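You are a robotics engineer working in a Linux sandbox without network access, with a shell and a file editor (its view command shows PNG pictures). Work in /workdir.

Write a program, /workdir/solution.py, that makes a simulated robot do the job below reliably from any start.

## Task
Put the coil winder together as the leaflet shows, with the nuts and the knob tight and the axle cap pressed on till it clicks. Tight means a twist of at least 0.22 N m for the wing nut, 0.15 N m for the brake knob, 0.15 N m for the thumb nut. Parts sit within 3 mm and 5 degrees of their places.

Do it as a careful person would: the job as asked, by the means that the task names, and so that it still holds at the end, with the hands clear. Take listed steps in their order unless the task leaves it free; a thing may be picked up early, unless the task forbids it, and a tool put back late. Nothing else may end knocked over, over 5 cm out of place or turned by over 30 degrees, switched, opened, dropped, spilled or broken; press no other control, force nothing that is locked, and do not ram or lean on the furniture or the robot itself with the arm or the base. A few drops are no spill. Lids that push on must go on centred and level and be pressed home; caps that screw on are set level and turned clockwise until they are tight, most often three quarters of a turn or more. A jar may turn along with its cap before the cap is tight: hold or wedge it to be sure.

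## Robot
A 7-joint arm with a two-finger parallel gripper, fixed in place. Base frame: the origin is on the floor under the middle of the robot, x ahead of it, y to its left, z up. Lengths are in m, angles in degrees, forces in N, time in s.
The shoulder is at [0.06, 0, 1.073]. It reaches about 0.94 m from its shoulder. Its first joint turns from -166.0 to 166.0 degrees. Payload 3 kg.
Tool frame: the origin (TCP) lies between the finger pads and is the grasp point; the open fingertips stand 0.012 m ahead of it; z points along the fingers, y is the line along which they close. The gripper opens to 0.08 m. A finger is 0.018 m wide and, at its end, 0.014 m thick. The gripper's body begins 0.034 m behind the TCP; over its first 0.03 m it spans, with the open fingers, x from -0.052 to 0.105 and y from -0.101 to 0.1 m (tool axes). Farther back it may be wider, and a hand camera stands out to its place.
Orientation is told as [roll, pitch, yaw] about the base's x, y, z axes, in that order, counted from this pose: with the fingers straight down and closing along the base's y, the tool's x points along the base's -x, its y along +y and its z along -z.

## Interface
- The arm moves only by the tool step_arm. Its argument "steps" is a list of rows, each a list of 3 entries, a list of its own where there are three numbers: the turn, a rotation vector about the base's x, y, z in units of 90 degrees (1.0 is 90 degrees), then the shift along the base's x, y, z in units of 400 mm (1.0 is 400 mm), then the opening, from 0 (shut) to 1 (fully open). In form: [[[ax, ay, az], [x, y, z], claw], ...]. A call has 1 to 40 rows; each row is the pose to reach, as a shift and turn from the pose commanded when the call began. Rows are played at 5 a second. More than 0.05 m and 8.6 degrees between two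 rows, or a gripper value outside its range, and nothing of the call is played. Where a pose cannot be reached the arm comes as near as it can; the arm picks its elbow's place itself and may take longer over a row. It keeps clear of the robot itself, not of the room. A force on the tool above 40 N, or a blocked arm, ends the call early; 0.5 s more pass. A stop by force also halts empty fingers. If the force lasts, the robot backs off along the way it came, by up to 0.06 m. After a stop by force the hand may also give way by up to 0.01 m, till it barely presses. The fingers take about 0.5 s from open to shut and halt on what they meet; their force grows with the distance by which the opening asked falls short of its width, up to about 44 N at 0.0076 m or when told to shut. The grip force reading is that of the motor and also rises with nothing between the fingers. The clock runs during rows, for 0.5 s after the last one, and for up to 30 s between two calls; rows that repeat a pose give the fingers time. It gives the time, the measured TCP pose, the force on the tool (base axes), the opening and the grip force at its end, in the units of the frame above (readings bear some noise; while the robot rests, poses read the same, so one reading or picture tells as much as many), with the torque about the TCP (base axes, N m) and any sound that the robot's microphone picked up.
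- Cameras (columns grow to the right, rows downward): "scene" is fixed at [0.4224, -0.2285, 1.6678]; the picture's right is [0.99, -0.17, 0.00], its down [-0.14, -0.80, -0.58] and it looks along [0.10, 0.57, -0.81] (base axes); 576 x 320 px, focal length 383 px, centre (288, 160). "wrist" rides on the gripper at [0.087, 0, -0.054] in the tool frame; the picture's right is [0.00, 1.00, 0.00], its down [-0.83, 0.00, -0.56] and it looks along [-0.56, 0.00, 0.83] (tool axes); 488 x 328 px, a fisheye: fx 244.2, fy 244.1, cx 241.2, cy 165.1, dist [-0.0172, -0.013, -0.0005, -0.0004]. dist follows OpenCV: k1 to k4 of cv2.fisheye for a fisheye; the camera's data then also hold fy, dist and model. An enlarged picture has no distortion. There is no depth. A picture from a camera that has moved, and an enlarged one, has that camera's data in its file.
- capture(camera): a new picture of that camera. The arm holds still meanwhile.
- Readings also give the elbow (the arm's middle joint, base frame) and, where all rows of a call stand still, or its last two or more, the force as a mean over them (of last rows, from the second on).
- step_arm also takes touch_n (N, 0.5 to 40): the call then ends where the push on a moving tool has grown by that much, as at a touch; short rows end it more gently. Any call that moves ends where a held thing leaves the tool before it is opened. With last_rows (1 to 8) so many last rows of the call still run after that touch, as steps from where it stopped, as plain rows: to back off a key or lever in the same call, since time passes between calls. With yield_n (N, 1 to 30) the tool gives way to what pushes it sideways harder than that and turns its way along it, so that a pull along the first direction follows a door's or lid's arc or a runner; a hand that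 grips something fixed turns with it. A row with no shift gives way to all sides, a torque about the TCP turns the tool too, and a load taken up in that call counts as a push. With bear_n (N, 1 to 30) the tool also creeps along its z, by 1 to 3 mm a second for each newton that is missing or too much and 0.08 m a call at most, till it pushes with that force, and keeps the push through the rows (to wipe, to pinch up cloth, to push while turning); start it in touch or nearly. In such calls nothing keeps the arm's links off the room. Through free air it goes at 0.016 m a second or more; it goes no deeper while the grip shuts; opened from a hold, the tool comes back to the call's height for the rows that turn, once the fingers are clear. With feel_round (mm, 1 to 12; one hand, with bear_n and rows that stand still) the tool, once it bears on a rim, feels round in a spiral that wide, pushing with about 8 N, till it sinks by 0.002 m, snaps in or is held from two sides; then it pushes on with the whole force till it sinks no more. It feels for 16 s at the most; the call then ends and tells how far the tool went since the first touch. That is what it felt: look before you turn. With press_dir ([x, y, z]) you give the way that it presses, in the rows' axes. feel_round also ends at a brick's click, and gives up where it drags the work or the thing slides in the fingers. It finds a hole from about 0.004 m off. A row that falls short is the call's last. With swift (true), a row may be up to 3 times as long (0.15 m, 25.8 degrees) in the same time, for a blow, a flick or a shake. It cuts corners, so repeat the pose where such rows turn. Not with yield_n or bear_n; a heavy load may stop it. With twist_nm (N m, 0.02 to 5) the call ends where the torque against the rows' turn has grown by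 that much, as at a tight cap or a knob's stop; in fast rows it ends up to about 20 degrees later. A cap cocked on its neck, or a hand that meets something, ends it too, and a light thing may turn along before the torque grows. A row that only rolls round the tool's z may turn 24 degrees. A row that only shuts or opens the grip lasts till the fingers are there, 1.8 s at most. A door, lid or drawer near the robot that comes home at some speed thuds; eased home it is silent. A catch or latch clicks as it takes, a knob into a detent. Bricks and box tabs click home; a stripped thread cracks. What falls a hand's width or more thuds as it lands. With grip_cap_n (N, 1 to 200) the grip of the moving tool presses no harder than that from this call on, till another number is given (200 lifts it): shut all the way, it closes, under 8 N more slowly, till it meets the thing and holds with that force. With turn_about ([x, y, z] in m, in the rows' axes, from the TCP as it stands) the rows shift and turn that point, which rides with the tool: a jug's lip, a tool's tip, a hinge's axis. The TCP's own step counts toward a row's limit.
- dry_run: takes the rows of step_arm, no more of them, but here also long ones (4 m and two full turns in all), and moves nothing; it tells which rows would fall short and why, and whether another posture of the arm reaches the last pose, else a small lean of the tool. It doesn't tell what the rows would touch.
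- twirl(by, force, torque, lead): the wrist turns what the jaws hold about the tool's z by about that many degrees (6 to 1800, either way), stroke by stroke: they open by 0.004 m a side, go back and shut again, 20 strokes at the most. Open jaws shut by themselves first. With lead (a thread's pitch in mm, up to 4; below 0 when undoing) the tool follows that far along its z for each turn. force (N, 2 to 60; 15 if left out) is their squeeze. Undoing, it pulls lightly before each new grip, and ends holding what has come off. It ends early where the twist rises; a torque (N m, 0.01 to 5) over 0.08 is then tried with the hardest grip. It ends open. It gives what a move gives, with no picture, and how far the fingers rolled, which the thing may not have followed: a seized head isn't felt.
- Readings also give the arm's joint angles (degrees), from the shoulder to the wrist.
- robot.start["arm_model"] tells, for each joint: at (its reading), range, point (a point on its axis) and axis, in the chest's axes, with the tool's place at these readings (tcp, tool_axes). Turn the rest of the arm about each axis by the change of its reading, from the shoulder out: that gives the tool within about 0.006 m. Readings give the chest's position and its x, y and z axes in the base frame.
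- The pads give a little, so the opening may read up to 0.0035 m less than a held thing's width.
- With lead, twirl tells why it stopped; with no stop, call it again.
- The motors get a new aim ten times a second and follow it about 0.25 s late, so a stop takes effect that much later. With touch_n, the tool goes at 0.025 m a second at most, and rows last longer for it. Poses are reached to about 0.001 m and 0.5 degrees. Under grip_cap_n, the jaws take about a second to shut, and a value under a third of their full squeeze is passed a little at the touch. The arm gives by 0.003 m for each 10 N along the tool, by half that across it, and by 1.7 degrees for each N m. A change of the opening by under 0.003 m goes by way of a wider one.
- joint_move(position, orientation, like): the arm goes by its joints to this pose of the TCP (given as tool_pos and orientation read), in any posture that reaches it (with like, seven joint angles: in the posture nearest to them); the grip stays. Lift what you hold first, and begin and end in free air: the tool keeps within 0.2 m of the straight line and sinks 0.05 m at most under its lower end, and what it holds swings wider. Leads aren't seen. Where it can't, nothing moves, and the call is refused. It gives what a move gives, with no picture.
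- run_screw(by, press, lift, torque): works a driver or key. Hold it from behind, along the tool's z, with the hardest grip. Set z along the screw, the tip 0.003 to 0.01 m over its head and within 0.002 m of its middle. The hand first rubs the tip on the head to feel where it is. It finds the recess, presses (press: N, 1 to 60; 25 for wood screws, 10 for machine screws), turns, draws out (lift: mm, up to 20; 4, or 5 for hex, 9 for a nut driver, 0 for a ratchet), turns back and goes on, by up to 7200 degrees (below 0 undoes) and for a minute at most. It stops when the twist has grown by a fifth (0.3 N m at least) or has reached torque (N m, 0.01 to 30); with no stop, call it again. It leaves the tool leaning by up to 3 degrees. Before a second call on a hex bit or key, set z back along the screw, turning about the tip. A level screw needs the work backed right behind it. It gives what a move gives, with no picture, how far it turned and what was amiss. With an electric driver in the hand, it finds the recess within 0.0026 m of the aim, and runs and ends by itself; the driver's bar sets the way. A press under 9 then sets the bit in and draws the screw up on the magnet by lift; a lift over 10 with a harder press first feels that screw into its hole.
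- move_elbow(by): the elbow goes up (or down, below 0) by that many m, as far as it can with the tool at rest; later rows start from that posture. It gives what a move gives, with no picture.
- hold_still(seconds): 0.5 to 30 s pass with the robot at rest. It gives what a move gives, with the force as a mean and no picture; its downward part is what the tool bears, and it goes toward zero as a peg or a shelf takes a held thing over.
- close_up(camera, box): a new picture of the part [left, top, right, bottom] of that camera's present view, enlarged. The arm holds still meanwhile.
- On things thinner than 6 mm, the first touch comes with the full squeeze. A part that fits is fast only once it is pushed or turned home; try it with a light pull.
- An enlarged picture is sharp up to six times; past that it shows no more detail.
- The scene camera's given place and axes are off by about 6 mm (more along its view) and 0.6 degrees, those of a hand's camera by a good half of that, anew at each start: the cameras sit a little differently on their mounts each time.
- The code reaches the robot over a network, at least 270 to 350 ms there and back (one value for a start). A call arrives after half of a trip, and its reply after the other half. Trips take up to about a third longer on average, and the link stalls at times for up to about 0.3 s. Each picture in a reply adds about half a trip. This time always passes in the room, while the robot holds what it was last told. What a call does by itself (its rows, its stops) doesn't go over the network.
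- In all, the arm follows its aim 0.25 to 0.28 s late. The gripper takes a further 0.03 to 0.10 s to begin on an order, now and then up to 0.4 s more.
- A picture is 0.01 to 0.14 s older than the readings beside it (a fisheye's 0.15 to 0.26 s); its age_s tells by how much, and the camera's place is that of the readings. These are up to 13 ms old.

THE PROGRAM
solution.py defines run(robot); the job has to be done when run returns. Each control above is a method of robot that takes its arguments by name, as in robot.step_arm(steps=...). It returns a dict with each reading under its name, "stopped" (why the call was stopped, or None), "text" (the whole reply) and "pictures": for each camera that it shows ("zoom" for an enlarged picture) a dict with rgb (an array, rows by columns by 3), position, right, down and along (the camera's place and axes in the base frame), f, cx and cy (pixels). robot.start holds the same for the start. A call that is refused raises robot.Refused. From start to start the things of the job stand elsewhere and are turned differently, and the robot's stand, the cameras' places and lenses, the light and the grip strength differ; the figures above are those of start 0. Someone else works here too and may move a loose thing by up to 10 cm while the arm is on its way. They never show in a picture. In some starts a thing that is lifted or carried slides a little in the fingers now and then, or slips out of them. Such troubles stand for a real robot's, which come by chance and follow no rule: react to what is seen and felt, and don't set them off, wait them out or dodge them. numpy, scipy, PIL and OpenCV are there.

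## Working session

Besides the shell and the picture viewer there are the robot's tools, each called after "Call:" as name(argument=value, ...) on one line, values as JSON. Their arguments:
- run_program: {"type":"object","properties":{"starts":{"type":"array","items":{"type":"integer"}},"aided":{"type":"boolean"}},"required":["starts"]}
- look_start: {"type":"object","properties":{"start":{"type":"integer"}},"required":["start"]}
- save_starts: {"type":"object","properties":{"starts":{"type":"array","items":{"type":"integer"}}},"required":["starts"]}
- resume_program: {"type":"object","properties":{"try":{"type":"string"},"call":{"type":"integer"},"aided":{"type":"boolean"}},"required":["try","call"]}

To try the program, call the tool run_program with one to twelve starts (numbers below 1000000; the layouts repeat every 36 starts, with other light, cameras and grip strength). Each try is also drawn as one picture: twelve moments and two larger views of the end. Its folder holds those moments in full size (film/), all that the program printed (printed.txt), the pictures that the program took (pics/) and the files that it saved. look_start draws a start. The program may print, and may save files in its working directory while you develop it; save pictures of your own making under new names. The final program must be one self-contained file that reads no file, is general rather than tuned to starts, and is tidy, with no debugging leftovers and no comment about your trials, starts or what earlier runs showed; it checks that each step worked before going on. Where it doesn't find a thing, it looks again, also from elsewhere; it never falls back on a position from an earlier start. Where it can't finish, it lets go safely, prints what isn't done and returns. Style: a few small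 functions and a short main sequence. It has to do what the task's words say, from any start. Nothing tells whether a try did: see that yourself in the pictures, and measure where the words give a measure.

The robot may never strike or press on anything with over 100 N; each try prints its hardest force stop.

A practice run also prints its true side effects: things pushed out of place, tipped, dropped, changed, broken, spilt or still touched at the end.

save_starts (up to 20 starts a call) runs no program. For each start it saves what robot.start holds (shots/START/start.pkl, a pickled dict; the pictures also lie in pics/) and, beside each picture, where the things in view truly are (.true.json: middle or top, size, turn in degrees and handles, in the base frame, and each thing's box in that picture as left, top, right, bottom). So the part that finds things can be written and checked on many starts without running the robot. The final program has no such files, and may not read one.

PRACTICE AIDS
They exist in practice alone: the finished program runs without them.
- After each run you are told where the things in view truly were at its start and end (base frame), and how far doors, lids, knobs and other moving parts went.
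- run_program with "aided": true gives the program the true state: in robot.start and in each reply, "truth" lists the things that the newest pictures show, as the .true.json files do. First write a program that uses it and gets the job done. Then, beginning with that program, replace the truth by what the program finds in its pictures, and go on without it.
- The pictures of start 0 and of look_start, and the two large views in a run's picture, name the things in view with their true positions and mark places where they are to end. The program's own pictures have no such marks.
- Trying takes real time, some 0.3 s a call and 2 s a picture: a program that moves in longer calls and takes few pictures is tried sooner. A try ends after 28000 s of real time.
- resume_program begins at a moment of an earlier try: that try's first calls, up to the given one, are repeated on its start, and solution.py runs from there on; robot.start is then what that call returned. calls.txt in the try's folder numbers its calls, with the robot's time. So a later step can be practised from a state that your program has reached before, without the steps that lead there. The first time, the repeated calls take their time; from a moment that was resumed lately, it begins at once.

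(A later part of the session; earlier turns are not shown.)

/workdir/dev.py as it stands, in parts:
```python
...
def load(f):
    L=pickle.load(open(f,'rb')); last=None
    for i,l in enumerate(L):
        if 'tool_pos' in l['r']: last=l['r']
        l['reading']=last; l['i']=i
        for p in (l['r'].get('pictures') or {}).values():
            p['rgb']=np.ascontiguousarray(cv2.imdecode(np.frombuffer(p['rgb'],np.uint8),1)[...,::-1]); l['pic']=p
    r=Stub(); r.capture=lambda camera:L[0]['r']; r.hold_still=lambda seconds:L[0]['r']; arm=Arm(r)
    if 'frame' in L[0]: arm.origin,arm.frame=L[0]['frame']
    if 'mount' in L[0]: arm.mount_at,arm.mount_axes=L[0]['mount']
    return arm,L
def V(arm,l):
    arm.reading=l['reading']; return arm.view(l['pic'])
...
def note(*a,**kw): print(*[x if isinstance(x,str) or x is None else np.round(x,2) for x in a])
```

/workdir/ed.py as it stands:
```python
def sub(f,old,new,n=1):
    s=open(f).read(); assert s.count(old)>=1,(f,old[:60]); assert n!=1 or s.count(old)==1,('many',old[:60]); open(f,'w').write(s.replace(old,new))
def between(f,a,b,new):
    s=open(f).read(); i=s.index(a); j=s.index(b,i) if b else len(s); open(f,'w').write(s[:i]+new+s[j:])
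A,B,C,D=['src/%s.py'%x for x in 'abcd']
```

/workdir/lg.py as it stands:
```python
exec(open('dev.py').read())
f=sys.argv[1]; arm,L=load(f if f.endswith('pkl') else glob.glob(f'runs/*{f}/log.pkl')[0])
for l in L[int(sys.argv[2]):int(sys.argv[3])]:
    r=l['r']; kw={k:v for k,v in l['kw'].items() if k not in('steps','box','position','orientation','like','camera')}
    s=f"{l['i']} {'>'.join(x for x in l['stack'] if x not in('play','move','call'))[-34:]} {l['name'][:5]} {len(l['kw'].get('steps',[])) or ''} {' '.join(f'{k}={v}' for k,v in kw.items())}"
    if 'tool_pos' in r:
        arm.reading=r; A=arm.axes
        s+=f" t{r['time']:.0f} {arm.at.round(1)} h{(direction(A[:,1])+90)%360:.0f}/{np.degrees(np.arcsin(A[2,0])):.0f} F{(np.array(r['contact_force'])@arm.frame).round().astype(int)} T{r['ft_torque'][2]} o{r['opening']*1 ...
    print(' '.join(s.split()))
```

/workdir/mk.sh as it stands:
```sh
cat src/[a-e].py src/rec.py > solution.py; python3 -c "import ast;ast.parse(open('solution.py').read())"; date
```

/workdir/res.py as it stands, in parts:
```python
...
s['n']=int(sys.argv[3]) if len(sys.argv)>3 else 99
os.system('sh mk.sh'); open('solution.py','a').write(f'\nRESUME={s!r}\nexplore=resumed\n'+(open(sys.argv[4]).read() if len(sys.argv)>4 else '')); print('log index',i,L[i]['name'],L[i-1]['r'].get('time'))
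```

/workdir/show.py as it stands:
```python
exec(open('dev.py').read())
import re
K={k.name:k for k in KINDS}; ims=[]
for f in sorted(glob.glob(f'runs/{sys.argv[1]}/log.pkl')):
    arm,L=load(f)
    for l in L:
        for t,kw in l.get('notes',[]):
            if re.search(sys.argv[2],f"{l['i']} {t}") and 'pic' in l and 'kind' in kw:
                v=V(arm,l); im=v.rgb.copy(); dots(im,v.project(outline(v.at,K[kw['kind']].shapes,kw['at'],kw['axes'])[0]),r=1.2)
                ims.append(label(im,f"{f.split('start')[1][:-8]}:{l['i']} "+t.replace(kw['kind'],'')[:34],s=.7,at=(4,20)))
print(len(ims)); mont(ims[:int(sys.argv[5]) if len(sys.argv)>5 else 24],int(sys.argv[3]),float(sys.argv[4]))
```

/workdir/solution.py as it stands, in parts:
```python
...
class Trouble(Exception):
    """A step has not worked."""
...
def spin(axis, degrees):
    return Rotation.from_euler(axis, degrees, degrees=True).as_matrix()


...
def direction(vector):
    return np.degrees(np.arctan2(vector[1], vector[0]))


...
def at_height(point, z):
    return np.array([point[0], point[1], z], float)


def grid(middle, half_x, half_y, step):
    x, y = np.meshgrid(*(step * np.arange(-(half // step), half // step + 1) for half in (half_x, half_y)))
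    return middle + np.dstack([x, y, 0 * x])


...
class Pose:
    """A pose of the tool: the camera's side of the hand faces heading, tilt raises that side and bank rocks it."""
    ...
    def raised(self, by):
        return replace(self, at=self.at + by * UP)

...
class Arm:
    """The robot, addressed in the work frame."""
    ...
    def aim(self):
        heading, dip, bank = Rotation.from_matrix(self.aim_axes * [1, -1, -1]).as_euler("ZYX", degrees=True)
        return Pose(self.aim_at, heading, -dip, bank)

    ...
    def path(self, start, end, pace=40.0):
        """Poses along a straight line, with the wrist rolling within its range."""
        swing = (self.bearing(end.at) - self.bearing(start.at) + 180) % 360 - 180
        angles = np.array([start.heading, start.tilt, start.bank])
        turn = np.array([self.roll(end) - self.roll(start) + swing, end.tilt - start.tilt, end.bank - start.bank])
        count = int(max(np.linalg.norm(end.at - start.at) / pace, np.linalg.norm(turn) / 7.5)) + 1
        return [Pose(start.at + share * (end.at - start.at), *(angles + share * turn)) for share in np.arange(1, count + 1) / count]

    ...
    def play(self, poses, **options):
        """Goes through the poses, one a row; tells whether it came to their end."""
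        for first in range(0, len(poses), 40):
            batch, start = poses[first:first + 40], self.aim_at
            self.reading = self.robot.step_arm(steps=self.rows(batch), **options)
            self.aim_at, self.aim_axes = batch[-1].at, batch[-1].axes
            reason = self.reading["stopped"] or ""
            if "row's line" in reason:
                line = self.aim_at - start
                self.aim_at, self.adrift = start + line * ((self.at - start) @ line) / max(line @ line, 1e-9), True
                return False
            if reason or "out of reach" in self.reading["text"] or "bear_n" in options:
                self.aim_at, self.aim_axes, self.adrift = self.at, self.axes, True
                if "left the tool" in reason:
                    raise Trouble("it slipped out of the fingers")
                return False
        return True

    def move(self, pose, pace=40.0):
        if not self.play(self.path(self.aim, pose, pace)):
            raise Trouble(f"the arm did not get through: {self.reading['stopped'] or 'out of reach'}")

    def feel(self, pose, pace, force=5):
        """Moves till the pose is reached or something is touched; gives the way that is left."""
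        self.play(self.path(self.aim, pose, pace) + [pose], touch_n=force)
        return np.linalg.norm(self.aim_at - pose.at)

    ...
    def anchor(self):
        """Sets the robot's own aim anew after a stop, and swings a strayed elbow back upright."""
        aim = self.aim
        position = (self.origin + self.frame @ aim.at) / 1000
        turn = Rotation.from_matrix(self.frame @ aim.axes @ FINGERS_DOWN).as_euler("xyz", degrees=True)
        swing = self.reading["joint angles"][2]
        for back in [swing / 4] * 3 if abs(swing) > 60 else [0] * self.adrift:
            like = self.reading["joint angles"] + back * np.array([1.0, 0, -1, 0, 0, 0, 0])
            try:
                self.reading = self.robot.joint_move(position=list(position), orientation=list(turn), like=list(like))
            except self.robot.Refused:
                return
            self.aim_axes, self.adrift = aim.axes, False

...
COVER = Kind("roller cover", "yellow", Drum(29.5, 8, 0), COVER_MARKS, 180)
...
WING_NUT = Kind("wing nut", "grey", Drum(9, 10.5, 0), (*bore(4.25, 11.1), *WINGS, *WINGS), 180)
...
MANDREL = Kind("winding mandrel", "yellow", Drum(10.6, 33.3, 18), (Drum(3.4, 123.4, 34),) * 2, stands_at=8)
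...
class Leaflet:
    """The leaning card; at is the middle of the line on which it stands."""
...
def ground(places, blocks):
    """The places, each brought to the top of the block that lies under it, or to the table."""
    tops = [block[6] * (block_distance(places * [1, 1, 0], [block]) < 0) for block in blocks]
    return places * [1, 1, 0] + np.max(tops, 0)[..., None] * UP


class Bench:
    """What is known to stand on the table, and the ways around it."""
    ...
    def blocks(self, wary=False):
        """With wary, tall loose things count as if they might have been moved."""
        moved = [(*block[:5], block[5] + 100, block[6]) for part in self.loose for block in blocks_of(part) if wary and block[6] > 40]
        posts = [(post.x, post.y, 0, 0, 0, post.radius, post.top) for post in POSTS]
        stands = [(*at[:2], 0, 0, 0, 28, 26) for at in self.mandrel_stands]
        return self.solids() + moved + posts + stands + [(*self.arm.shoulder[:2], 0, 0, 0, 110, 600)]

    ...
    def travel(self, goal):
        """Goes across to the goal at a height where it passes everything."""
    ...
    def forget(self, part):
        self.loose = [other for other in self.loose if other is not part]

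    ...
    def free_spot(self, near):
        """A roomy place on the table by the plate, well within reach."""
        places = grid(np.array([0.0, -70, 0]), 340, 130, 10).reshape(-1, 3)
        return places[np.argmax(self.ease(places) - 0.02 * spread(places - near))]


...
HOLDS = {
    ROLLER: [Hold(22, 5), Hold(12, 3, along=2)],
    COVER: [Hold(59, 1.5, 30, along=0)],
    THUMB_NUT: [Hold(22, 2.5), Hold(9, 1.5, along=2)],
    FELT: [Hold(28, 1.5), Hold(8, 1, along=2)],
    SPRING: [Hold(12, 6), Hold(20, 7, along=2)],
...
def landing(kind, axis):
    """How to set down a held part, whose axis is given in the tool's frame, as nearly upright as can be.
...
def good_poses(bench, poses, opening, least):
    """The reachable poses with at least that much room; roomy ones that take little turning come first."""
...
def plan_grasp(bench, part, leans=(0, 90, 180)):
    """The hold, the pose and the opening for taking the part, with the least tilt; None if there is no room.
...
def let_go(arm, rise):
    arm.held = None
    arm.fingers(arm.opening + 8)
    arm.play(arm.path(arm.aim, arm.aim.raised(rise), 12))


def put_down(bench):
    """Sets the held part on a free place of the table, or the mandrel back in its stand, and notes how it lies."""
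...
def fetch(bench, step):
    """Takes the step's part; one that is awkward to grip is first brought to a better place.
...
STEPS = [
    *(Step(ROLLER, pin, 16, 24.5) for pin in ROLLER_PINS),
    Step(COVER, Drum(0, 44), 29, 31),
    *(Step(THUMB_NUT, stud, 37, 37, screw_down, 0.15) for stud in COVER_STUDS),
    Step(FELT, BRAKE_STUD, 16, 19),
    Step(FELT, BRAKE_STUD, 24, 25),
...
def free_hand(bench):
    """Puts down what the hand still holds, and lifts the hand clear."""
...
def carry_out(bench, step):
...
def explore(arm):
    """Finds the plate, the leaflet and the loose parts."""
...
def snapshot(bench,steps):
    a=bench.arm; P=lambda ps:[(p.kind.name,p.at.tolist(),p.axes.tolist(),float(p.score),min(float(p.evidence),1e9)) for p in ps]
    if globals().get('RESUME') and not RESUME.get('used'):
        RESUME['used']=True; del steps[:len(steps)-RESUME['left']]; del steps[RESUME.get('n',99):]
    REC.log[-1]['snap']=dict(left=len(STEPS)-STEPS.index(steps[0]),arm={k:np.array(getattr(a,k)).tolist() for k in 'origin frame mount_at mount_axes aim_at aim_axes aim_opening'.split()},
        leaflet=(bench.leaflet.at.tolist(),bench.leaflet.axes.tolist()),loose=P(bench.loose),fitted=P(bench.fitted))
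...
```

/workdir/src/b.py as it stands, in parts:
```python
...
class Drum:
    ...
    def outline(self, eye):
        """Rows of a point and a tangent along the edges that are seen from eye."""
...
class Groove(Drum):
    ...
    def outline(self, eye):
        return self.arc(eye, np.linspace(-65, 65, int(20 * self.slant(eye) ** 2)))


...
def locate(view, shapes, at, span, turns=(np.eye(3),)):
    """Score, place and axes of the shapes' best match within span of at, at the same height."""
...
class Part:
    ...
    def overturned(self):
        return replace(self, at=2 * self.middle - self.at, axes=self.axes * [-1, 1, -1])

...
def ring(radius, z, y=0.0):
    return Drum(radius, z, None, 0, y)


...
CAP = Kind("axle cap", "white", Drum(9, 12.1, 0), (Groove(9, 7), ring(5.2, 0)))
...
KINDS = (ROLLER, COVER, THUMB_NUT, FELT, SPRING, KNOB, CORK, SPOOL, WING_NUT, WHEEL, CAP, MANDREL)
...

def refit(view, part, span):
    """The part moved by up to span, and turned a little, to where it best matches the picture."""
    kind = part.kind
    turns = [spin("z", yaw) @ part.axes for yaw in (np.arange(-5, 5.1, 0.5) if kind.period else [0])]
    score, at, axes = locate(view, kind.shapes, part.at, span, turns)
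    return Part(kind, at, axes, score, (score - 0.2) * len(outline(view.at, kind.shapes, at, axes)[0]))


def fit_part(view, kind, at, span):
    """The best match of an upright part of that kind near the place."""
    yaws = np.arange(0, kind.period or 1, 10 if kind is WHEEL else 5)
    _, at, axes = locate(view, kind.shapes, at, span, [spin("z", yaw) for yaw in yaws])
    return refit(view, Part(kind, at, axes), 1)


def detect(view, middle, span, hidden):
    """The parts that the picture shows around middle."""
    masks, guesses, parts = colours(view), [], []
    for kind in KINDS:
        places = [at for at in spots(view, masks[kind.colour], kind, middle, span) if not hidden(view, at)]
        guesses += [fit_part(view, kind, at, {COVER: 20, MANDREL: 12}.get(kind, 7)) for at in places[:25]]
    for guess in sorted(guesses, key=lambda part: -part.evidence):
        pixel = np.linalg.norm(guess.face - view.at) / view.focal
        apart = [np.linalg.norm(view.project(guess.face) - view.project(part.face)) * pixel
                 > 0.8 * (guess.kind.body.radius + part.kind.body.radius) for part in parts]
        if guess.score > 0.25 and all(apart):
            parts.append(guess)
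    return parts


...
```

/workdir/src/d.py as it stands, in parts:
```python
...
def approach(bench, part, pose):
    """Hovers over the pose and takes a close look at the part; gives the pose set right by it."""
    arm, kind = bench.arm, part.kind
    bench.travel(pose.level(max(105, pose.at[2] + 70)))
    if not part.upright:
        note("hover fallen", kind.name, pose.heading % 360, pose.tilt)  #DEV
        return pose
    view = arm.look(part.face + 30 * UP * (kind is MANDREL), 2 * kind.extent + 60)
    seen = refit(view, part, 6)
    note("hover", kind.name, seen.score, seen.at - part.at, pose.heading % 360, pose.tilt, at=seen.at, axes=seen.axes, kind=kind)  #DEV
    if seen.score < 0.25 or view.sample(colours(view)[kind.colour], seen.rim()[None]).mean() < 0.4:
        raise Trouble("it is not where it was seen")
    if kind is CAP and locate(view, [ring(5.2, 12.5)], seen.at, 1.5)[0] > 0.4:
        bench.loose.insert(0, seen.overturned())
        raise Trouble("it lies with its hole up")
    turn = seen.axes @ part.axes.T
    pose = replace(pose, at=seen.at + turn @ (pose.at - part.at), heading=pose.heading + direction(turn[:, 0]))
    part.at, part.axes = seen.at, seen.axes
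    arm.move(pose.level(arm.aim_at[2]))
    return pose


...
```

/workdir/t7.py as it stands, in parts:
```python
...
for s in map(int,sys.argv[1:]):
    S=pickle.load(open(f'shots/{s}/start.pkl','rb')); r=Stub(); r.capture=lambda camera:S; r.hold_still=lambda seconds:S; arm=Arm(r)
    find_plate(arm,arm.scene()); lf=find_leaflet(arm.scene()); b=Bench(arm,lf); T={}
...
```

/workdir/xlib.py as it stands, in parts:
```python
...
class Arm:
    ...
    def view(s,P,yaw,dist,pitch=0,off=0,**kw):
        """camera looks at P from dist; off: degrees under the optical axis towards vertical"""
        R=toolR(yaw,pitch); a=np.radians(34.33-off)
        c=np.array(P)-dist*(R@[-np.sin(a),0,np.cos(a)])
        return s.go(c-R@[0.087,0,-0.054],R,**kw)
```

```bash
cd /workdir && python3 lg.py 021_start1 683 695 | cut -c1-200; python3 show.py '021_start1' 'wheel' 4 0.6; python3 lg.py 021_start6 416 426 | cut -c1-200
```

```text
683 _out>set_on>sight_held>look>settle hold_ seconds=0.5 t1292 [133. 24.6 88. ] h360/0 F[0 0 0] T0.01 o57.3 q35,120,-83
684 carry_out>set_on>sight_held>look close
685 carry_out>set_on>feel step_ 7 touch_n=5 t1294 [132.3 24.1 77.7] h360/0 F[ 1 -1 -1] T-0.03 o57.3 q34,119,-82
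686 carry_out>set_on>feel step_ 9 touch_n=5 t1297 [132.2 23.9 69.9] h360/0 F[ 0 0 -1] T-0.01 o57.3 q33,119,-82
687 carry_out>slide_down>feel step_ 5 touch_n=5 t1299 [132.2 24. 55.8] h360/0 F[ 0 0 -1] T0.03 o57.3 q32,119,-81
688 carry_out>slide_down>feel step_ 5 touch_n=5 t1301 [132.4 23.9 50.5] h360/0 F[0 0 1] T0.02 o57.3 q31,118,-80 stopped in row 5: the force on the tool changed by as much as was aske
689 carry_out>let_go>fingers step_ 2 grip_cap_n=200 t1302 [132.4 23.9 50.5] h360/0 F[0 0 0] T-0.01 o65.2 q31,118,-80
690 carry_out>let_go step_ 6 t1304 [132.3 23.5 111.6] h360/0 F[0 0 0] T0.0 o65.2 q37,120,-84
691 carry_out>inspect>look>settle hold_ seconds=0.5 t1306 [132.1 23.7 111.4] h360/0 F[1 0 0] T0.0 o65.2 q37,120,-84
692 carry_out>inspect>look close
693 rry_out>fetch>grip>approach>travel step_ 2 t1308 [131.7 23.9 151.4] h360/0 F[0 1 0] T0.03 o32.0 q40,120,-87
694 >fetch>grip>approach>travel>anchor joint t1309 [131.8 23.9 150.1] h360/0 F[0 0 0] T-0.01 o32.0 q40,120,-87
4
416 grip>approach>look close
417 grip>approach step_ 1 t836 [-266.8 73.1 193.5] h260/-15 F[ 0 -1 0] T0.0 o20.7 q18,104,46
418 grip>feel step_ 16 touch_n=5 t840 [-267.2 72.5 122.4] h260/-15 F[-1 0 0] T-0.02 o20.7 q15,104,50
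419 grip>fingers step_ 2 grip_cap_n=30 t842 [-267.8 72.7 123.7] h260/-15 F[0 0 2] T0.0 o6.2 q15,104,50
420 step_ 4 t844 [-268.4 73.1 146.1] h260/-15 F[ 0 0 -1] T-0.02 o6.2 q16,104,49
421 travel step_ 18 t849 [-385.2 1.1 147.8] h10/52 F[ 0 0 -1] T0.01 o0.0 q21,70,-41 thud
422 travel>descend step_ 3 t850 [-385.7 1.2 147.6] h10/52 F[ 0 1 -3] T-0.03 o0.0 q21,70,-41 stopped in row 1: the held thing left the tool; the commanded pose is
423 free_hand>let_go>fingers step_ 2 grip_cap_n=200 t851 [-384.9 1. 147.2] h10/52 F[ 0 0 -1] T-0.05 o8.0 q21,70,-41
424 free_hand>let_go step_ 3 t852 [-384.2 1.7 171.9] h10/52 F[1 0 0] T0.02 o8.0 q21,70,-42
```

View /workdir/v/a.png

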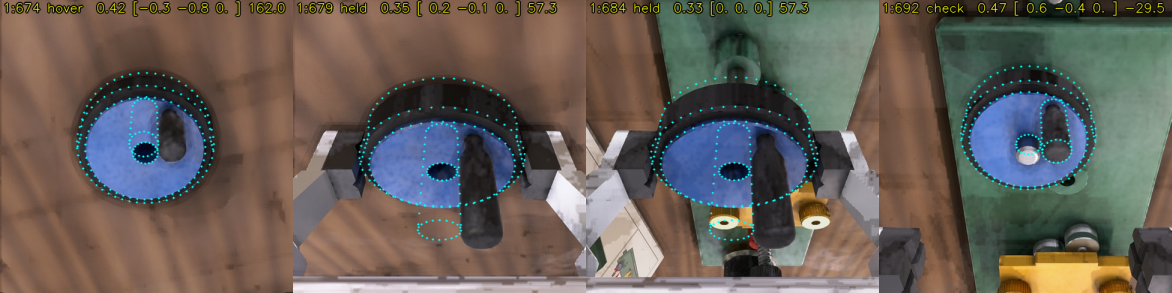

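```bash
cd /workdir && cat > /tmp/e.py <<'E'
from ed import *
between(B,"def refit","def detect",'''def fit_part(view, kind, at, span, axes=np.eye(3)):
    """A part of that kind, moved by up to span and turned on the spot to where it best matches the picture."""
    for half, step, within in ((kind.period / 2, 5, span), (min(kind.period, 5), 0.5, 1)):
        turns = [spin("z", yaw) @ axes for yaw in np.arange(-half, half + 0.1, step)]
        score, at, axes = locate(view, kind.shapes, at, within, turns)
    return Part(kind, at, axes, score, (score - 0.2) * len(outline(view.at, kind.shapes, at, axes)[0]))


''')
sub(D,"seen = refit(view, part, 6)","seen = fit_part(view, kind, part.at, 6, part.axes)")
between(D,"    if kind is CAP and locate","    pose = replace(pose, at=seen.at",'''    turn, hole_up = seen.axes @ part.axes.T, kind is CAP and locate(view, [ring(5.2, 12.5)], seen.at, 1.5)[0] > 0.4
    if hole_up or abs(direction(turn[:, 0])) > 8:
        bench.loose.insert(0, seen.overturned() if hole_up else seen)
        raise Trouble("it does not lie as it seemed to")
''')
sub(A,'''            if "row's line" in reason:''','''            dropped = "left the tool" in reason or self.held and self.opening < 2
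            if "row's line" in reason and not dropped:''')
sub(A,'''            if reason or "out of reach"''','''            if reason or dropped or "out of reach"''')
sub(A,'''                if "left the tool" in reason:''','''                if dropped:''')
E
python3 -c "import sys;sys.path.insert(0,'.');exec(open('/tmp/e.py').read())"; cat > /tmp/a.py <<'E'
exec(open('dev.py').read())
K={k.name:k for k in KINDS}
for f in sorted(glob.glob('runs/021_*/log.pkl')+glob.glob('runs/017_*/log.pkl')):
    arm,L=load(f); out=[]
    for l in L:
        for t,kw in l.get('notes',[]):
            if t.startswith(('hover','check')) and 'pic' in l and 'kind' in kw and K[kw['kind']].period:
                k=K[kw['kind']]; v=V(arm,l); p=fit_part(v,k,kw['at'],6,kw['axes']); T=[x for x in l['r'].get('truth',[]) if x['name']==k.name]
                e=(direction(p.axes[:,0])+direction(arm.frame[:,0])-T[0]['yaw']+k.period/2)%k.period-k.period/2 if T else np.nan
                out.append(f"{k.name[-5:]}{direction((p.axes@kw['axes'].T)[:,0]):.0f}/{e:.0f}")
    print(f[5:-8],*out)
E
python3 /tmp/a.py
```

```text
017_start0 cover0/-0 cover0/0 g nut0/1 g nut0/-0 g nut0/0 wheel0/1 wheel-0/0 wheel-8/-0 wheel160/-173
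017_start1
017_start10 cover0/1 cover0/4 cover-0/3 cover-0/-0 cover0/0
017_start13 cover-0/0 cover-0/0 cover0/0 g nut0/0 g nut-0/-0 g nut0/41 wheel0/0 wheel0/0
017_start15 cover0/1 cover0/0 g nut-0/0 g nut0/-14 g nut-0/0 g nut0/0 wheel-0/1 wheel0/1
017_start2
017_start3 cover0/-0 cover0/-0
017_start4 cover-0/1 cover0/0 g nut0/0 g nut-0/-0 wheel-0/0 wheel0/0
017_start5 cover0/-0 cover0/-0
017_start7 cover0/-0 cover-0/64 cover-10/-79
021_start1 cover0/1 cover0/0 g nut-0/1 g nut-0/-13 wheel-29/-0 wheel0/-0
021_start10 cover0/0 cover0/-0
021_start11 g nut-0/0 g nut0/-0 wheel-29/-0 wheel-0/0
021_start13 cover-0/-0 cover-0/0 cover0/-0 g nut-0/-0 g nut-3/0 g nut0/-0 g nut-20/0 wheel-0/-0 wheel0/-0
021_start2 cover-0/-0 cover0/0 g nut-0/0 g nut-28/-0 g nut-15/-0 wheel-0/1 wheel0/0
021_start3 cover0/0 cover0/0 g nut0/1 g nut0/0 wheel0/0 wheel0/0 wheel0/0
021_start5 cover0/-0 cover0/0 g nut0/0 g nut-0/62
021_start6 g nut-0/-1 g nut0/0
021_start7 cover-0/0 cover0/-0 cover0/0 g nut-0/1 g nut-0/0 wheel-0/-0 wheel0/0
021_start8 g nut0/0 g nut-0/0 g nut-0/0
021_start9 cover-0/-0 cover0/0 cover-0/0
```

```bash
cd /workdir && cat > xp.py <<'E'
# python3 xp.py START:op/KIND,op/KIND,do/7-10 ... : dev solution that upsets parts on purpose at these starts
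import sys,os,pickle
os.system('sh mk.sh'); X={}
for a in sys.argv[1:]:
    s,k=a.split(':'); X[tuple(round(float(x),3) for x in pickle.load(open(f'shots/{s}/start.pkl','rb'))['pictures']['scene']['position'])]=(int(s),[x.split('/') for x in k.split(',')])
open('solution.py','a').write(f'\nXP={X!r}\n'+'''
_full=_job
def _job(robot):
    key=tuple(round(float(x),3) for x in robot.start['pictures']['scene']['position'])
    if key not in XP: return _full(robot)
    seed,ops=XP[key]; rng=np.random.default_rng(seed+len(ops)); arm=Arm(robot); bench=explore(arm)
    def get(step):
        for k in range(4):
            try: return fetch(bench,step)
            except Trouble as t: note('TROUBLE',str(t)); free_hand(bench)
        raise Trouble('not got')
    for op,name in ops:
        if _tm.time()-REC.t0>2700: break
        try:
            if op=='do':
                a,b=map(int,name.split('-'))
                for step in STEPS[a:b+1]: carry_out(bench,step); note('DONE',step.kind.name)
                continue
            kind=globals()[name]; step=[s for s in STEPS if s.kind is kind][0]
            for p in [p for p in bench.fitted if p.kind is kind]: bench.fitted.remove(p); bench.loose.insert(0,p)
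            if not get(step): arm.move(arm.aim.raised(70),8)
            if op=='flip':
                arm.held=arm.held.overturned(); put_down(bench); note('TROUBLE made flip',kind.name)
            else:
                h=arm.held; spot=np.array([rng.uniform(-200,200),rng.uniform(-110,50),0])
                spot[2]=ground(spot+grid(0,50,50,2),bench.blocks())[...,2].max()+kind.extent+rng.uniform(0,25)
                tilt=rng.uniform(5,20) if kind is MANDREL else 0 if op=='level' else rng.uniform(35,55)
                poses=[Pose(spot,a,tilt) for a in rng.uniform(0,360,7)]; poses=[replace(p,at=spot-p.axes@h.at) for p in poses]
                pose=next(good_poses(bench,poses,arm.opening+8,0)); bench.travel(pose.raised(10)); arm.feel(pose,3); let_go(arm,30)
                note('TROUBLE made',kind.name,spot)
            snapshot(bench,[step])
            if kind is MANDREL: carry_out(bench,step); note('DONE',kind.name)
            else:
                lifted=get(step); note('GOT',kind.name); arm.move(arm.aim.raised(0 if lifted else 70),8); put_down(bench)
        except Exception as e:
            note('TROUBLE FAIL',name,_tb.format_exc()[-200:]); free_hand(bench)
''')
E
python3 xp.py 0:flip/THUMB_NUT,do/5-6,drop/ROLLER,drop/FELT 1:flip/KNOB,do/8-11 2:flip/CAP,do/15-16,drop/SPRING 3:drop/MANDREL,drop/MANDREL,drop/MANDREL 4:drop/MANDREL,drop/MANDREL,drop/MANDREL 7:drop/WING_NUT,drop/WING_NUT,drop/WING_NUT,drop/CAP 12:drop/WHEEL,drop/SPOOL,drop/SPRING,drop/CAP,drop/MANDREL 14:drop/COVER,drop/KNOB,drop/CORK,drop/WHEEL,drop/MANDREL
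cat > /tmp/a.py <<'E'
exec(open('dev.py').read())
arm,L=load('runs/021_start10/log.pkl'); K={k.name:k for k in KINDS}; P=lambda ps:[Part(K[n],np.array(a),np.array(x),s,e) for n,a,x,s,e in ps]
S=[l['snap'] for l in L if 'snap' in l][7]
for k,v in S['arm'].items(): setattr(arm,k,np.array(v) if isinstance(v,list) else v)
b=Bench(arm,Leaflet(*map(np.array,S['leaflet']))); b.loose,b.fitted=P(S['loose']),P(S['fitted']); arm.robot.dry_run=lambda steps:dict(text='')
spot=b.free_spot(np.zeros(3))
for kind in KINDS:
  for lean in (0,94 if kind is MANDREL else 90,129 if kind is WING_NUT else 180):
    if kind is MANDREL and lean==180: continue
    p=Part(kind,np.zeros(3),spin('ZYZ',(30,lean,90*(kind in(WING_NUT,COVER))))); p.at=spot-at_height(p.middle,p.floor); b.loose.append(p); t0=time.time(); g=plan_grasp(b,p); b.forget(p)
    print(kind.name,lean,g and (HOLDS[kind].index(g[0]),g[1].tilt,[round(float(x)) for x in landing(kind,p.axes[:,2]@g[1].axes)]),round(time.time()-t0,1),end=' | ')
  print()
E
python3 /tmp/a.py
```

```text
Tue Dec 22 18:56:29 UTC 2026
grooved roller 0 (0, 0, [0, 0]) 0.0 | grooved roller 90 (0, -8, [54, 0]) 0.0 | grooved roller 180 (0, -22, [54, 90]) 0.2 | 
roller cover 0 (0, 0, [0, 0]) 0.0 | roller cover 90 (0, 0, [54, 0]) 0.0 | roller cover 180 (0, 0, [0, 180]) 0.1 | 
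thumb nut 0 (0, 0, [0, 0]) 0.0 | thumb nut 90 (0, 0, [54, 0]) 0.0 | thumb nut 180 (0, -28, [54, 90]) 0.2 | 
felt pad 0 (0, 0, [0, 0]) 0.0 | felt pad 90 (0, 0, [54, 0]) 0.0 | felt pad 180 (0, -28, [54, 90]) 0.2 | 
steel spring 0 (0, 0, [0, 0]) 0.0 | steel spring 90 (0, -22, [54, 0]) 0.0 | steel spring 180 (0, -8, [54, 90]) 0.1 | 
brake knob 0 (0, 0, [0, 0]) 0.0 | brake knob 90 (0, 0, [54, 0]) 0.0 | brake knob 180 (0, -28, [54, 90]) 0.2 | 
cork disc 0 (0, 0, [0, 0]) 0.0 | cork disc 90 (0, 0, [54, 0]) 0.0 | cork disc 180 (0, 0, [0, 180]) 0.2 | 
wire spool 0 (0, 0, [0, 0]) 0.0 | wire spool 90 (0, -15, [54, 0]) 0.0 | wire spool 180 (0, -15, [54, 90]) 0.2 | 
wing nut 0 (0, 0, [0, 0]) 0.0 | wing nut 90 (1, -8, [54, 0]) 0.0 | wing nut 129 (1, 0, [-28, 90]) 0.1 | 
hand wheel 0 (0, 0, [0, 0]) 0.0 | hand wheel 90 (0, 0, [54, 0]) 0.0 | hand wheel 180 (0, 0, [0, 180]) 0.4 | 
axle cap 0 (0, 0, [0, 0]) 0.0 | axle cap 90 (0, -8, [54, 0]) 0.0 | axle cap 180 (0, -22, [54, 90]) 0.2 | 
winding mandrel 0 (0, 0, [0, 0]) 0.0 | winding mandrel 94 (1, 0, [-4, 90]) 0.1 | 
```

Call:
run_program(starts=[0,1,2,3,4,7,12,14], aided=true)

```text
start 0: the program ran to its end; ended at 847 s after 503 calls; force stops 1, the hardest at 40 N; side effects: none; picture: runs/023_start0/film.png
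truly, at the start (base frame, m): cork disc middle [0.769, 0.192, 0.744], turned -3.0 degrees; wire spool middle [0.2, 0.674, 0.765], turned -158.0 degrees; felt pad middle [0.233, 0.772, 0.744], turned 19.0 degrees; felt pad middle [0.427, 0.325, 0.744], turned -138.0 degrees; steel spring middle [0.492, 0.216, 0.75], turned -8.0 degrees; grooved roller middle [0.31, 0.385, 0.746], turned -55.0 degrees; grooved roller middle [0.467, 0.293, 0.746], turned 13.0 degrees; grooved roller middle [0.233, 0.411, 0.746], turned -159.0 degrees; grooved roller middle [0.661, 0.245, 0.746], turned -80.0 degrees; grooved roller middle [0.546, 0.23, 0.746], turned -166.0 degrees; roller cover middle [0.705, 0.053, 0.744], turned 125.0 degrees; hand wheel middle [0.865, 0.356, 0.762], turned -147.0 degrees; winding mandrel middle [0.306, 0.631, 0.81], turned -11.0 degrees; wing nut middle [0.396, 0.747, 0.75], turned 21.0 degrees; brake knob middle [0.356, 0.426, 0.746], turned -101.0 degrees; thumb nut middle [0.304, 0.521, 0.744], turned -91.0 degrees
truly, at the end (base frame, m): 
## calls 504 sim 847.1 real 982

start 1: the program ran to its end; ended at 700 s after 402 calls; force stops 0; side effects: none; picture: runs/023_start1/film.png
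truly, at the start (base frame, m): cork disc middle [0.718, 0.002, 0.744], turned 173.0 degrees; wire spool middle [0.326, 0.693, 0.765], turned 109.0 degrees; felt pad middle [0.063, 0.446, 0.744], turned 89.0 degrees; felt pad middle [0.43, 0.141, 0.744], turned 4.0 degrees; steel spring middle [0.065, 0.518, 0.75], turned 54.0 degrees; grooved roller middle [0.514, 0.419, 0.746], turned -145.0 degrees; grooved roller middle [0.528, -0.018, 0.746], turned -168.0 degrees; grooved roller middle [0.805, 0.304, 0.746], turned -159.0 degrees; grooved roller middle [0.304, 0.295, 0.746], turned 100.0 degrees; grooved roller middle [0.243, 0.317, 0.746], turned 49.0 degrees; roller cover middle [0.664, 0.141, 0.744], turned 96.0 degrees; hand wheel middle [0.796, 0.071, 0.762], turned 89.0 degrees; winding mandrel middle [0.146, 0.55, 0.81], turned -34.0 degrees; wing nut middle [0.121, 0.42, 0.75], turned 92.0 degrees; brake knob middle [0.376, 0.632, 0.746], turned -71.0 degrees; thumb nut middle [0.21, 0.382, 0.744], turned -3.0 degrees
truly, at the end (base frame, m): cork disc middle [0.718, 0.002, 0.744], turned 173.0 degrees; wire spool middle [0.326, 0.693, 0.765], turned 109.0 degrees; felt pad middle [0.393, 0.424, 0.768], turned 70.0 degrees; felt pad middle [0.393, 0.424, 0.76], turned 44.0 degrees; steel spring middle [0.393, 0.423, 0.782], turned -24.0 degrees; grooved roller middle [0.514, 0.419, 0.746], turned -145.0 degrees; grooved roller middle [0.528, -0.018, 0.746], turned -168.0 degrees; grooved roller middle [0.304, 0.295, 0.746], turned 100.0 degrees; grooved roller middle [0.243, 0.317, 0.746], turned 49.0 degrees; roller cover middle [0.664, 0.141, 0.744], turned 96.0 degrees; hand wheel middle [0.796, 0.071, 0.762], turned 89.0 degrees; winding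 mandrel middle [0.146, 0.55, 0.81], turned -34.0 degrees; wing nut middle [0.121, 0.42, 0.75], turned 92.0 degrees; brake knob middle [0.393, 0.424, 0.798], turned -129.0 degrees; thumb nut middle [0.21, 0.382, 0.744], turned -3.0 degrees; thumb nut middle [0.367, 0.271, 0.744], turned -142.0 degrees
While putting it down: there is no room to put it down.
## calls 403 sim 699.3 real 839

start 2: the program ran to its end; ended at 813 s after 474 calls; force stops 0; side effects: none; picture: runs/023_start2/film.png
truly, at the start (base frame, m): cork disc middle [0.507, 0.14, 0.744], turned -23.0 degrees; wire spool middle [0.023, 0.636, 0.765], turned -148.0 degrees; felt pad middle [0.222, 0.392, 0.744], turned -126.0 degrees; felt pad middle [0.357, 0.18, 0.744], turned 77.0 degrees; steel spring middle [0.157, 0.38, 0.75], turned 83.0 degrees; grooved roller middle [0.33, 0.335, 0.746], turned 167.0 degrees; grooved roller middle [0.593, 0.145, 0.746], turned 167.0 degrees; grooved roller middle [0.278, 0.279, 0.746], turned -74.0 degrees; grooved roller middle [0.387, 0.3, 0.746], turned -12.0 degrees; grooved roller middle [0.255, 0.429, 0.746], turned 157.0 degrees; roller cover middle [0.636, 0.329, 0.744], turned -126.0 degrees; hand wheel middle [0.523, 0.276, 0.762], turned 162.0 degrees; winding mandrel middle [0.15, 0.825, 0.81], turned -62.0 degrees; wing nut middle [0.173, 0.508, 0.75], turned 102.0 degrees; brake knob middle [0.123, 0.478, 0.746], turned 98.0 degrees; thumb nut middle [0.2, 0.444, 0.744], turned 20.0 degrees
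truly, at the end (base frame, m): cork disc middle [0.507, 0.14, 0.744], turned -23.0 degrees; wire spool middle [0.023, 0.636, 0.765], turned -148.0 degrees; felt pad middle [0.222, 0.392, 0.744], turned -126.0 degrees; felt pad middle [0.357, 0.18, 0.744], turned 77.0 degrees; steel spring middle [0.508, 0.265, 0.75], turned -54.0 degrees; grooved roller middle [0.33, 0.335, 0.746], turned 167.0 degrees; grooved roller middle [0.593, 0.145, 0.746], turned 167.0 degrees; grooved roller middle [0.278, 0.279, 0.746], turned -74.0 degrees; grooved roller middle [0.387, 0.3, 0.746], turned -12.0 degrees; grooved roller middle [0.255, 0.429, 0.746], turned 157.0 degrees; roller cover middle [0.636, 0.329, 0.744], turned -126.0 degrees; hand wheel middle [0.45, 0.401, 0.798], turned -45.0 degrees; winding mandrel middle [0.15, 0.825, 0.81], turned -62.0 degrees; wing nut middle [0.173, 0.508, 0.75], turned 102.0 degrees; brake knob middle [0.123, 0.478, 0.746], turned 98.0 degrees; thumb nut middle [0.2, 0.444, 0.744], turned 20.0 degrees
## calls 475 sim 812.5 real 959

start 3: the program ran to its end; ended at 1581 s after 844 calls; force stops 0; side effects: none; picture: runs/023_start3/film.png
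truly, at the start (base frame, m): cork disc middle [0.693, 0.148, 0.744], turned -87.0 degrees; wire spool middle [0.247, 0.521, 0.765], turned 8.0 degrees; felt pad middle [0.314, 0.362, 0.744], turned 71.0 degrees; felt pad middle [0.383, 0.236, 0.744], turned -101.0 degrees; steel spring middle [0.052, 0.67, 0.75], turned 179.0 degrees; grooved roller middle [0.376, 0.309, 0.746], turned -82.0 degrees; grooved roller middle [0.486, 0.028, 0.746], turned -22.0 degrees; grooved roller middle [0.47, 0.094, 0.746], turned -22.0 degrees; grooved roller middle [0.44, 0.155, 0.746], turned -41.0 degrees; grooved roller middle [0.247, 0.366, 0.746], turned 133.0 degrees; roller cover middle [0.607, 0.037, 0.744], turned 35.0 degrees; hand wheel middle [0.623, 0.23, 0.762], turned -163.0 degrees; winding mandrel middle [0.395, 0.644, 0.81], turned -12.0 degrees; wing nut middle [0.087, 0.496, 0.75], turned 176.0 degrees; brake knob middle [0.329, 0.696, 0.746], turned -179.0 degrees; thumb nut middle [0.414, 0.279, 0.744], turned 54.0 degrees
truly, at the end (base frame, m): wire spool middle [0.247, 0.521, 0.765], turned 8.0 degrees; felt pad middle [0.314, 0.362, 0.744], turned 71.0 degrees; felt pad middle [0.383, 0.236, 0.744], turned -101.0 degrees; steel spring middle [0.052, 0.67, 0.75], turned 179.0 degrees; grooved roller middle [0.376, 0.309, 0.746], turned -82.0 degrees; grooved roller middle [0.486, 0.028, 0.746], turned -22.0 degrees; grooved roller middle [0.47, 0.094, 0.746], turned -22.0 degrees; grooved roller middle [0.44, 0.155, 0.746], turned -41.0 degrees; grooved roller middle [0.246, 0.365, 0.746], turned 133.0 degrees; roller cover middle [0.607, 0.037, 0.744], turned 35.0 degrees; hand wheel middle [0.623, 0.23, 0.762], turned -163.0 degrees; winding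 mandrel middle [0.518, 0.305, 0.82], turned 135.0 degrees; wing nut middle [0.087, 0.496, 0.75], turned 176.0 degrees; brake knob middle [0.329, 0.696, 0.746], turned -179.0 degrees; thumb nut middle [0.414, 0.279, 0.744], turned 54.0 degrees; thumb nut middle [0.367, 0.171, 0.744], turned -32.0 degrees
The winding mandrel: it does not sit in its place.
The winding mandrel: it does not sit in its place.
The winding mandrel: it does not sit in its place.
The winding mandrel: it does not sit in its place.
## calls 845 sim 1580.3 real 2714

start 4: the program ran to its end; ended at 3887 s after 1599 calls; force stops 0; side effects: none; picture: runs/023_start4/film.png
truly, at the start (base frame, m): cork disc middle [0.777, -0.267, 0.744], turned 117.0 degrees; wire spool middle [0.408, 0.043, 0.765], turned 149.0 degrees; felt pad middle [0.673, 0.029, 0.744], turned -115.0 degrees; felt pad middle [0.472, -0.267, 0.744], turned 116.0 degrees; steel spring middle [0.684, 0.173, 0.75], turned 115.0 degrees; grooved roller middle [0.542, -0.19, 0.746], turned -64.0 degrees; grooved roller middle [0.476, 0.088, 0.746], turned -174.0 degrees; grooved roller middle [0.372, -0.064, 0.746], turned 104.0 degrees; grooved roller middle [0.678, -0.194, 0.746], turned 53.0 degrees; grooved roller middle [0.343, 0.369, 0.746], turned 164.0 degrees; roller cover middle [0.423, -0.356, 0.744], turned -34.0 degrees; hand wheel middle [0.443, -0.165, 0.762], turned -38.0 degrees; winding mandrel middle [0.551, 0.3, 0.81], turned -94.0 degrees; wing nut middle [0.393, 0.171, 0.75], turned 166.0 degrees; brake knob middle [0.552, 0.42, 0.746], turned 16.0 degrees; thumb nut middle [0.369, 0.285, 0.744], turned -114.0 degrees
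truly, at the end (base frame, m): cork disc middle [0.777, -0.267, 0.744], turned 117.0 degrees; wire spool middle [0.408, 0.043, 0.765], turned 149.0 degrees; felt pad middle [0.673, 0.029, 0.744], turned -115.0 degrees; felt pad middle [0.472, -0.267, 0.744], turned 116.0 degrees; steel spring middle [0.684, 0.173, 0.75], turned 115.0 degrees; grooved roller middle [0.542, -0.19, 0.746], turned -64.0 degrees; grooved roller middle [0.476, 0.088, 0.746], turned -174.0 degrees; grooved roller middle [0.372, -0.064, 0.746], turned 104.0 degrees; grooved roller middle [0.678, -0.194, 0.746], turned 53.0 degrees; grooved roller middle [0.343, 0.369, 0.746], turned 164.0 degrees; roller cover middle [0.423, -0.356, 0.744], turned -34.0 degrees; hand wheel middle [0.443, -0.165, 0.762], turned -38.0 degrees; winding mandrel middle [0.723, 0.01, 0.748], turned -18.0 degrees; wing nut middle [0.393, 0.171, 0.75], turned 166.0 degrees; brake knob middle [0.552, 0.42, 0.746], turned 16.0 degrees; thumb nut middle [0.369, 0.285, 0.744], turned -114.0 degrees
The winding mandrel: it cannot be gripped squarely.
The winding mandrel: it cannot be gripped squarely.
The winding mandrel: it cannot be gripped squarely.
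The winding mandrel: it cannot be gripped squarely.
The winding mandrel: it cannot be gripped squarely.
The winding mandrel: it cannot be gripped squarely.
The winding mandrel: it cannot be gripped squarely.
The winding mandrel: it cannot be gripped squarely.
The winding mandrel: it cannot be gripped squarely.
## calls 1600 sim 3886.8 real 6062

start 7: the program ran to its end; ended at 2036 s after 1213 calls; force stops 0; side effects: none; picture: runs/023_start7/film.png
truly, at the start (base frame, m): cork disc middle [0.427, 0.292, 0.744], turned -77.0 degrees; wire spool middle [0.349, 0.358, 0.765], turned -177.0 degrees; felt pad middle [0.272, 0.455, 0.744], turned 34.0 degrees; felt pad middle [0.556, 0.1, 0.744], turned 73.0 degrees; steel spring middle [0.236, 0.665, 0.75], turned 1.0 degrees; grooved roller middle [0.525, 0.485, 0.746], turned -165.0 degrees; grooved roller middle [0.194, 0.415, 0.746], turned -144.0 degrees; grooved roller middle [0.554, 0.165, 0.746], turned -151.0 degrees; grooved roller middle [0.5, 0.182, 0.746], turned -41.0 degrees; grooved roller middle [0.264, 0.513, 0.746], turned 164.0 degrees; roller cover middle [0.82, 0.315, 0.744], turned -152.0 degrees; hand wheel middle [0.63, 0.255, 0.762], turned 96.0 degrees; winding mandrel middle [0.189, 0.648, 0.81], turned -44.0 degrees; wing nut middle [0.363, 0.662, 0.75], turned -65.0 degrees; brake knob middle [0.274, 0.625, 0.746], turned 77.0 degrees; thumb nut middle [0.159, 0.515, 0.744], turned 43.0 degrees
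truly, at the end (base frame, m): cork disc middle [0.427, 0.292, 0.744], turned -77.0 degrees; wire spool middle [0.349, 0.358, 0.765], turned -177.0 degrees; felt pad middle [0.272, 0.455, 0.744], turned 34.0 degrees; felt pad middle [0.556, 0.1, 0.744], turned 73.0 degrees; grooved roller middle [0.525, 0.485, 0.746], turned -165.0 degrees; grooved roller middle [0.194, 0.415, 0.746], turned -144.0 degrees; grooved roller middle [0.554, 0.165, 0.746], turned -151.0 degrees; grooved roller middle [0.5, 0.182, 0.746], turned -41.0 degrees; grooved roller middle [0.264, 0.513, 0.746], turned 164.0 degrees; roller cover middle [0.82, 0.315, 0.744], turned -152.0 degrees; hand wheel middle [0.63, 0.255, 0.762], turned 96.0 degrees; winding mandrel middle [0.189, 0.648, 0.81], turned -44.0 degrees; wing nut middle [0.248, 0.358, 0.75], turned -113.0 degrees; brake knob middle [0.274, 0.625, 0.746], turned 77.0 degrees; thumb nut middle [0.159, 0.515, 0.744], turned 43.0 degrees; thumb nut middle [0.727, 0.289, 0.744], turned 116.0 degrees
## calls 1214 sim 2036.2 real 2679

start 12: the program ran to its end; ended at 5296 s after 2330 calls; force stops 0; side effects: none; picture: runs/023_start12/film.png
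truly, at the start (base frame, m): cork disc middle [0.636, 0.302, 0.744], turned 76.0 degrees; wire spool middle [0.214, 0.435, 0.765], turned 82.0 degrees; felt pad middle [0.108, 0.688, 0.744], turned 146.0 degrees; felt pad middle [0.324, 0.181, 0.744], turned 167.0 degrees; steel spring middle [0.207, 0.56, 0.75], turned -155.0 degrees; grooved roller middle [0.559, 0.202, 0.746], turned -130.0 degrees; grooved roller middle [0.261, 0.607, 0.746], turned -59.0 degrees; grooved roller middle [0.368, 0.213, 0.746], turned -117.0 degrees; grooved roller middle [0.451, 0.484, 0.746], turned -32.0 degrees; grooved roller middle [0.324, 0.603, 0.746], turned -12.0 degrees; roller cover middle [0.301, 0.344, 0.744], turned 165.0 degrees; hand wheel middle [0.675, 0.18, 0.762], turned 97.0 degrees; winding mandrel middle [0.149, 0.612, 0.81], turned -54.0 degrees; wing nut middle [0.0, 0.541, 0.75], turned -27.0 degrees; brake knob middle [0.225, 0.29, 0.746], turned 160.0 degrees; thumb nut middle [0.217, 0.684, 0.744], turned 153.0 degrees
truly, at the end (base frame, m): cork disc middle [0.636, 0.302, 0.744], turned 76.0 degrees; wire spool middle [0.205, 0.371, 0.765], turned -119.0 degrees; felt pad middle [0.108, 0.688, 0.744], turned 146.0 degrees; felt pad middle [0.318, 0.173, 0.744], turned 163.0 degrees; steel spring middle [0.177, 0.471, 0.75], turned 109.0 degrees; grooved roller middle [0.559, 0.202, 0.746], turned -130.0 degrees; grooved roller middle [0.261, 0.607, 0.746], turned -59.0 degrees; grooved roller middle [0.353, 0.192, 0.746], turned -118.0 degrees; grooved roller middle [0.451, 0.484, 0.746], turned -32.0 degrees; grooved roller middle [0.324, 0.603, 0.746], turned -12.0 degrees; roller cover middle [0.301, 0.344, 0.744], turned 165.0 degrees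; hand wheel middle [0.445, 0.187, 0.762], turned 145.0 degrees; winding mandrel middle [0.146, 0.506, 0.748], turned -116.0 degrees; wing nut middle [0.0, 0.541, 0.75], turned -27.0 degrees; brake knob middle [0.225, 0.29, 0.746], turned 160.0 degrees; thumb nut middle [0.217, 0.684, 0.744], turned 153.0 degrees
The winding mandrel: it cannot be gripped squarely.
The winding mandrel: it cannot be gripped squarely.
The winding mandrel: it cannot be gripped squarely.
The winding mandrel: it cannot be gripped squarely.
The winding mandrel: it cannot be gripped squarely.
The winding mandrel: it cannot be gripped squarely.
The winding mandrel: it cannot be gripped squarely.
The winding mandrel: it cannot be gripped squarely.
The winding mandrel: it cannot be gripped squarely.
## calls 2329 sim 5295.6 real 7006

start 14: the program ran to its end; ended at 1937 s after 1160 calls; force stops 0; side effects: none; picture: runs/023_start14/film.png
truly, at the start (base frame, m): cork disc middle [0.617, 0.145, 0.744], turned -67.0 degrees; wire spool middle [0.053, 0.706, 0.765], turned 27.0 degrees; felt pad middle [0.208, 0.471, 0.744], turned -72.0 degrees; felt pad middle [0.658, 0.338, 0.744], turned -142.0 degrees; steel spring middle [0.268, 0.772, 0.75], turned -20.0 degrees; grooved roller middle [0.196, 0.569, 0.746], turned -153.0 degrees; grooved roller middle [0.148, 0.384, 0.746], turned 2.0 degrees; grooved roller middle [0.616, 0.266, 0.746], turned 49.0 degrees; grooved roller middle [0.595, 0.053, 0.746], turned -170.0 degrees; grooved roller middle [0.396, 0.587, 0.746], turned -20.0 degrees; roller cover middle [0.478, 0.151, 0.744], turned 153.0 degrees; hand wheel middle [0.417, 0.213, 0.762], turned 46.0 degrees; winding mandrel middle [0.171,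 0.669, 0.81], turned -76.0 degrees; wing nut middle [0.165, 0.441, 0.75], turned -63.0 degrees; brake knob middle [0.259, 0.341, 0.746], turned 154.0 degrees; thumb nut middle [0.249, 0.615, 0.744], turned 170.0 degrees
truly, at the end (base frame, m): cork disc middle [0.617, 0.145, 0.744], turned -67.0 degrees; wire spool middle [0.053, 0.706, 0.765], turned 27.0 degrees; felt pad middle [0.658, 0.338, 0.744], turned -142.0 degrees; grooved roller middle [0.148, 0.384, 0.746], turned 2.0 degrees; grooved roller middle [0.616, 0.266, 0.746], turned 49.0 degrees; grooved roller middle [0.595, 0.053, 0.746], turned -170.0 degrees; roller cover middle [0.478, 0.151, 0.744], turned 153.0 degrees; hand wheel middle [0.374, 0.217, 0.762], turned 105.0 degrees; wing nut middle [0.165, 0.441, 0.75], turned -63.0 degrees; brake knob middle [0.297, 0.336, 0.746], turned 149.0 degrees; thumb nut middle [0.224, 0.385, 0.744], turned -62.0 degrees; coil winder leaflet middle [0.564, 0.616, 0.873], turned -45.0 degrees
## calls 1157 sim 1936.6 real 3390
```

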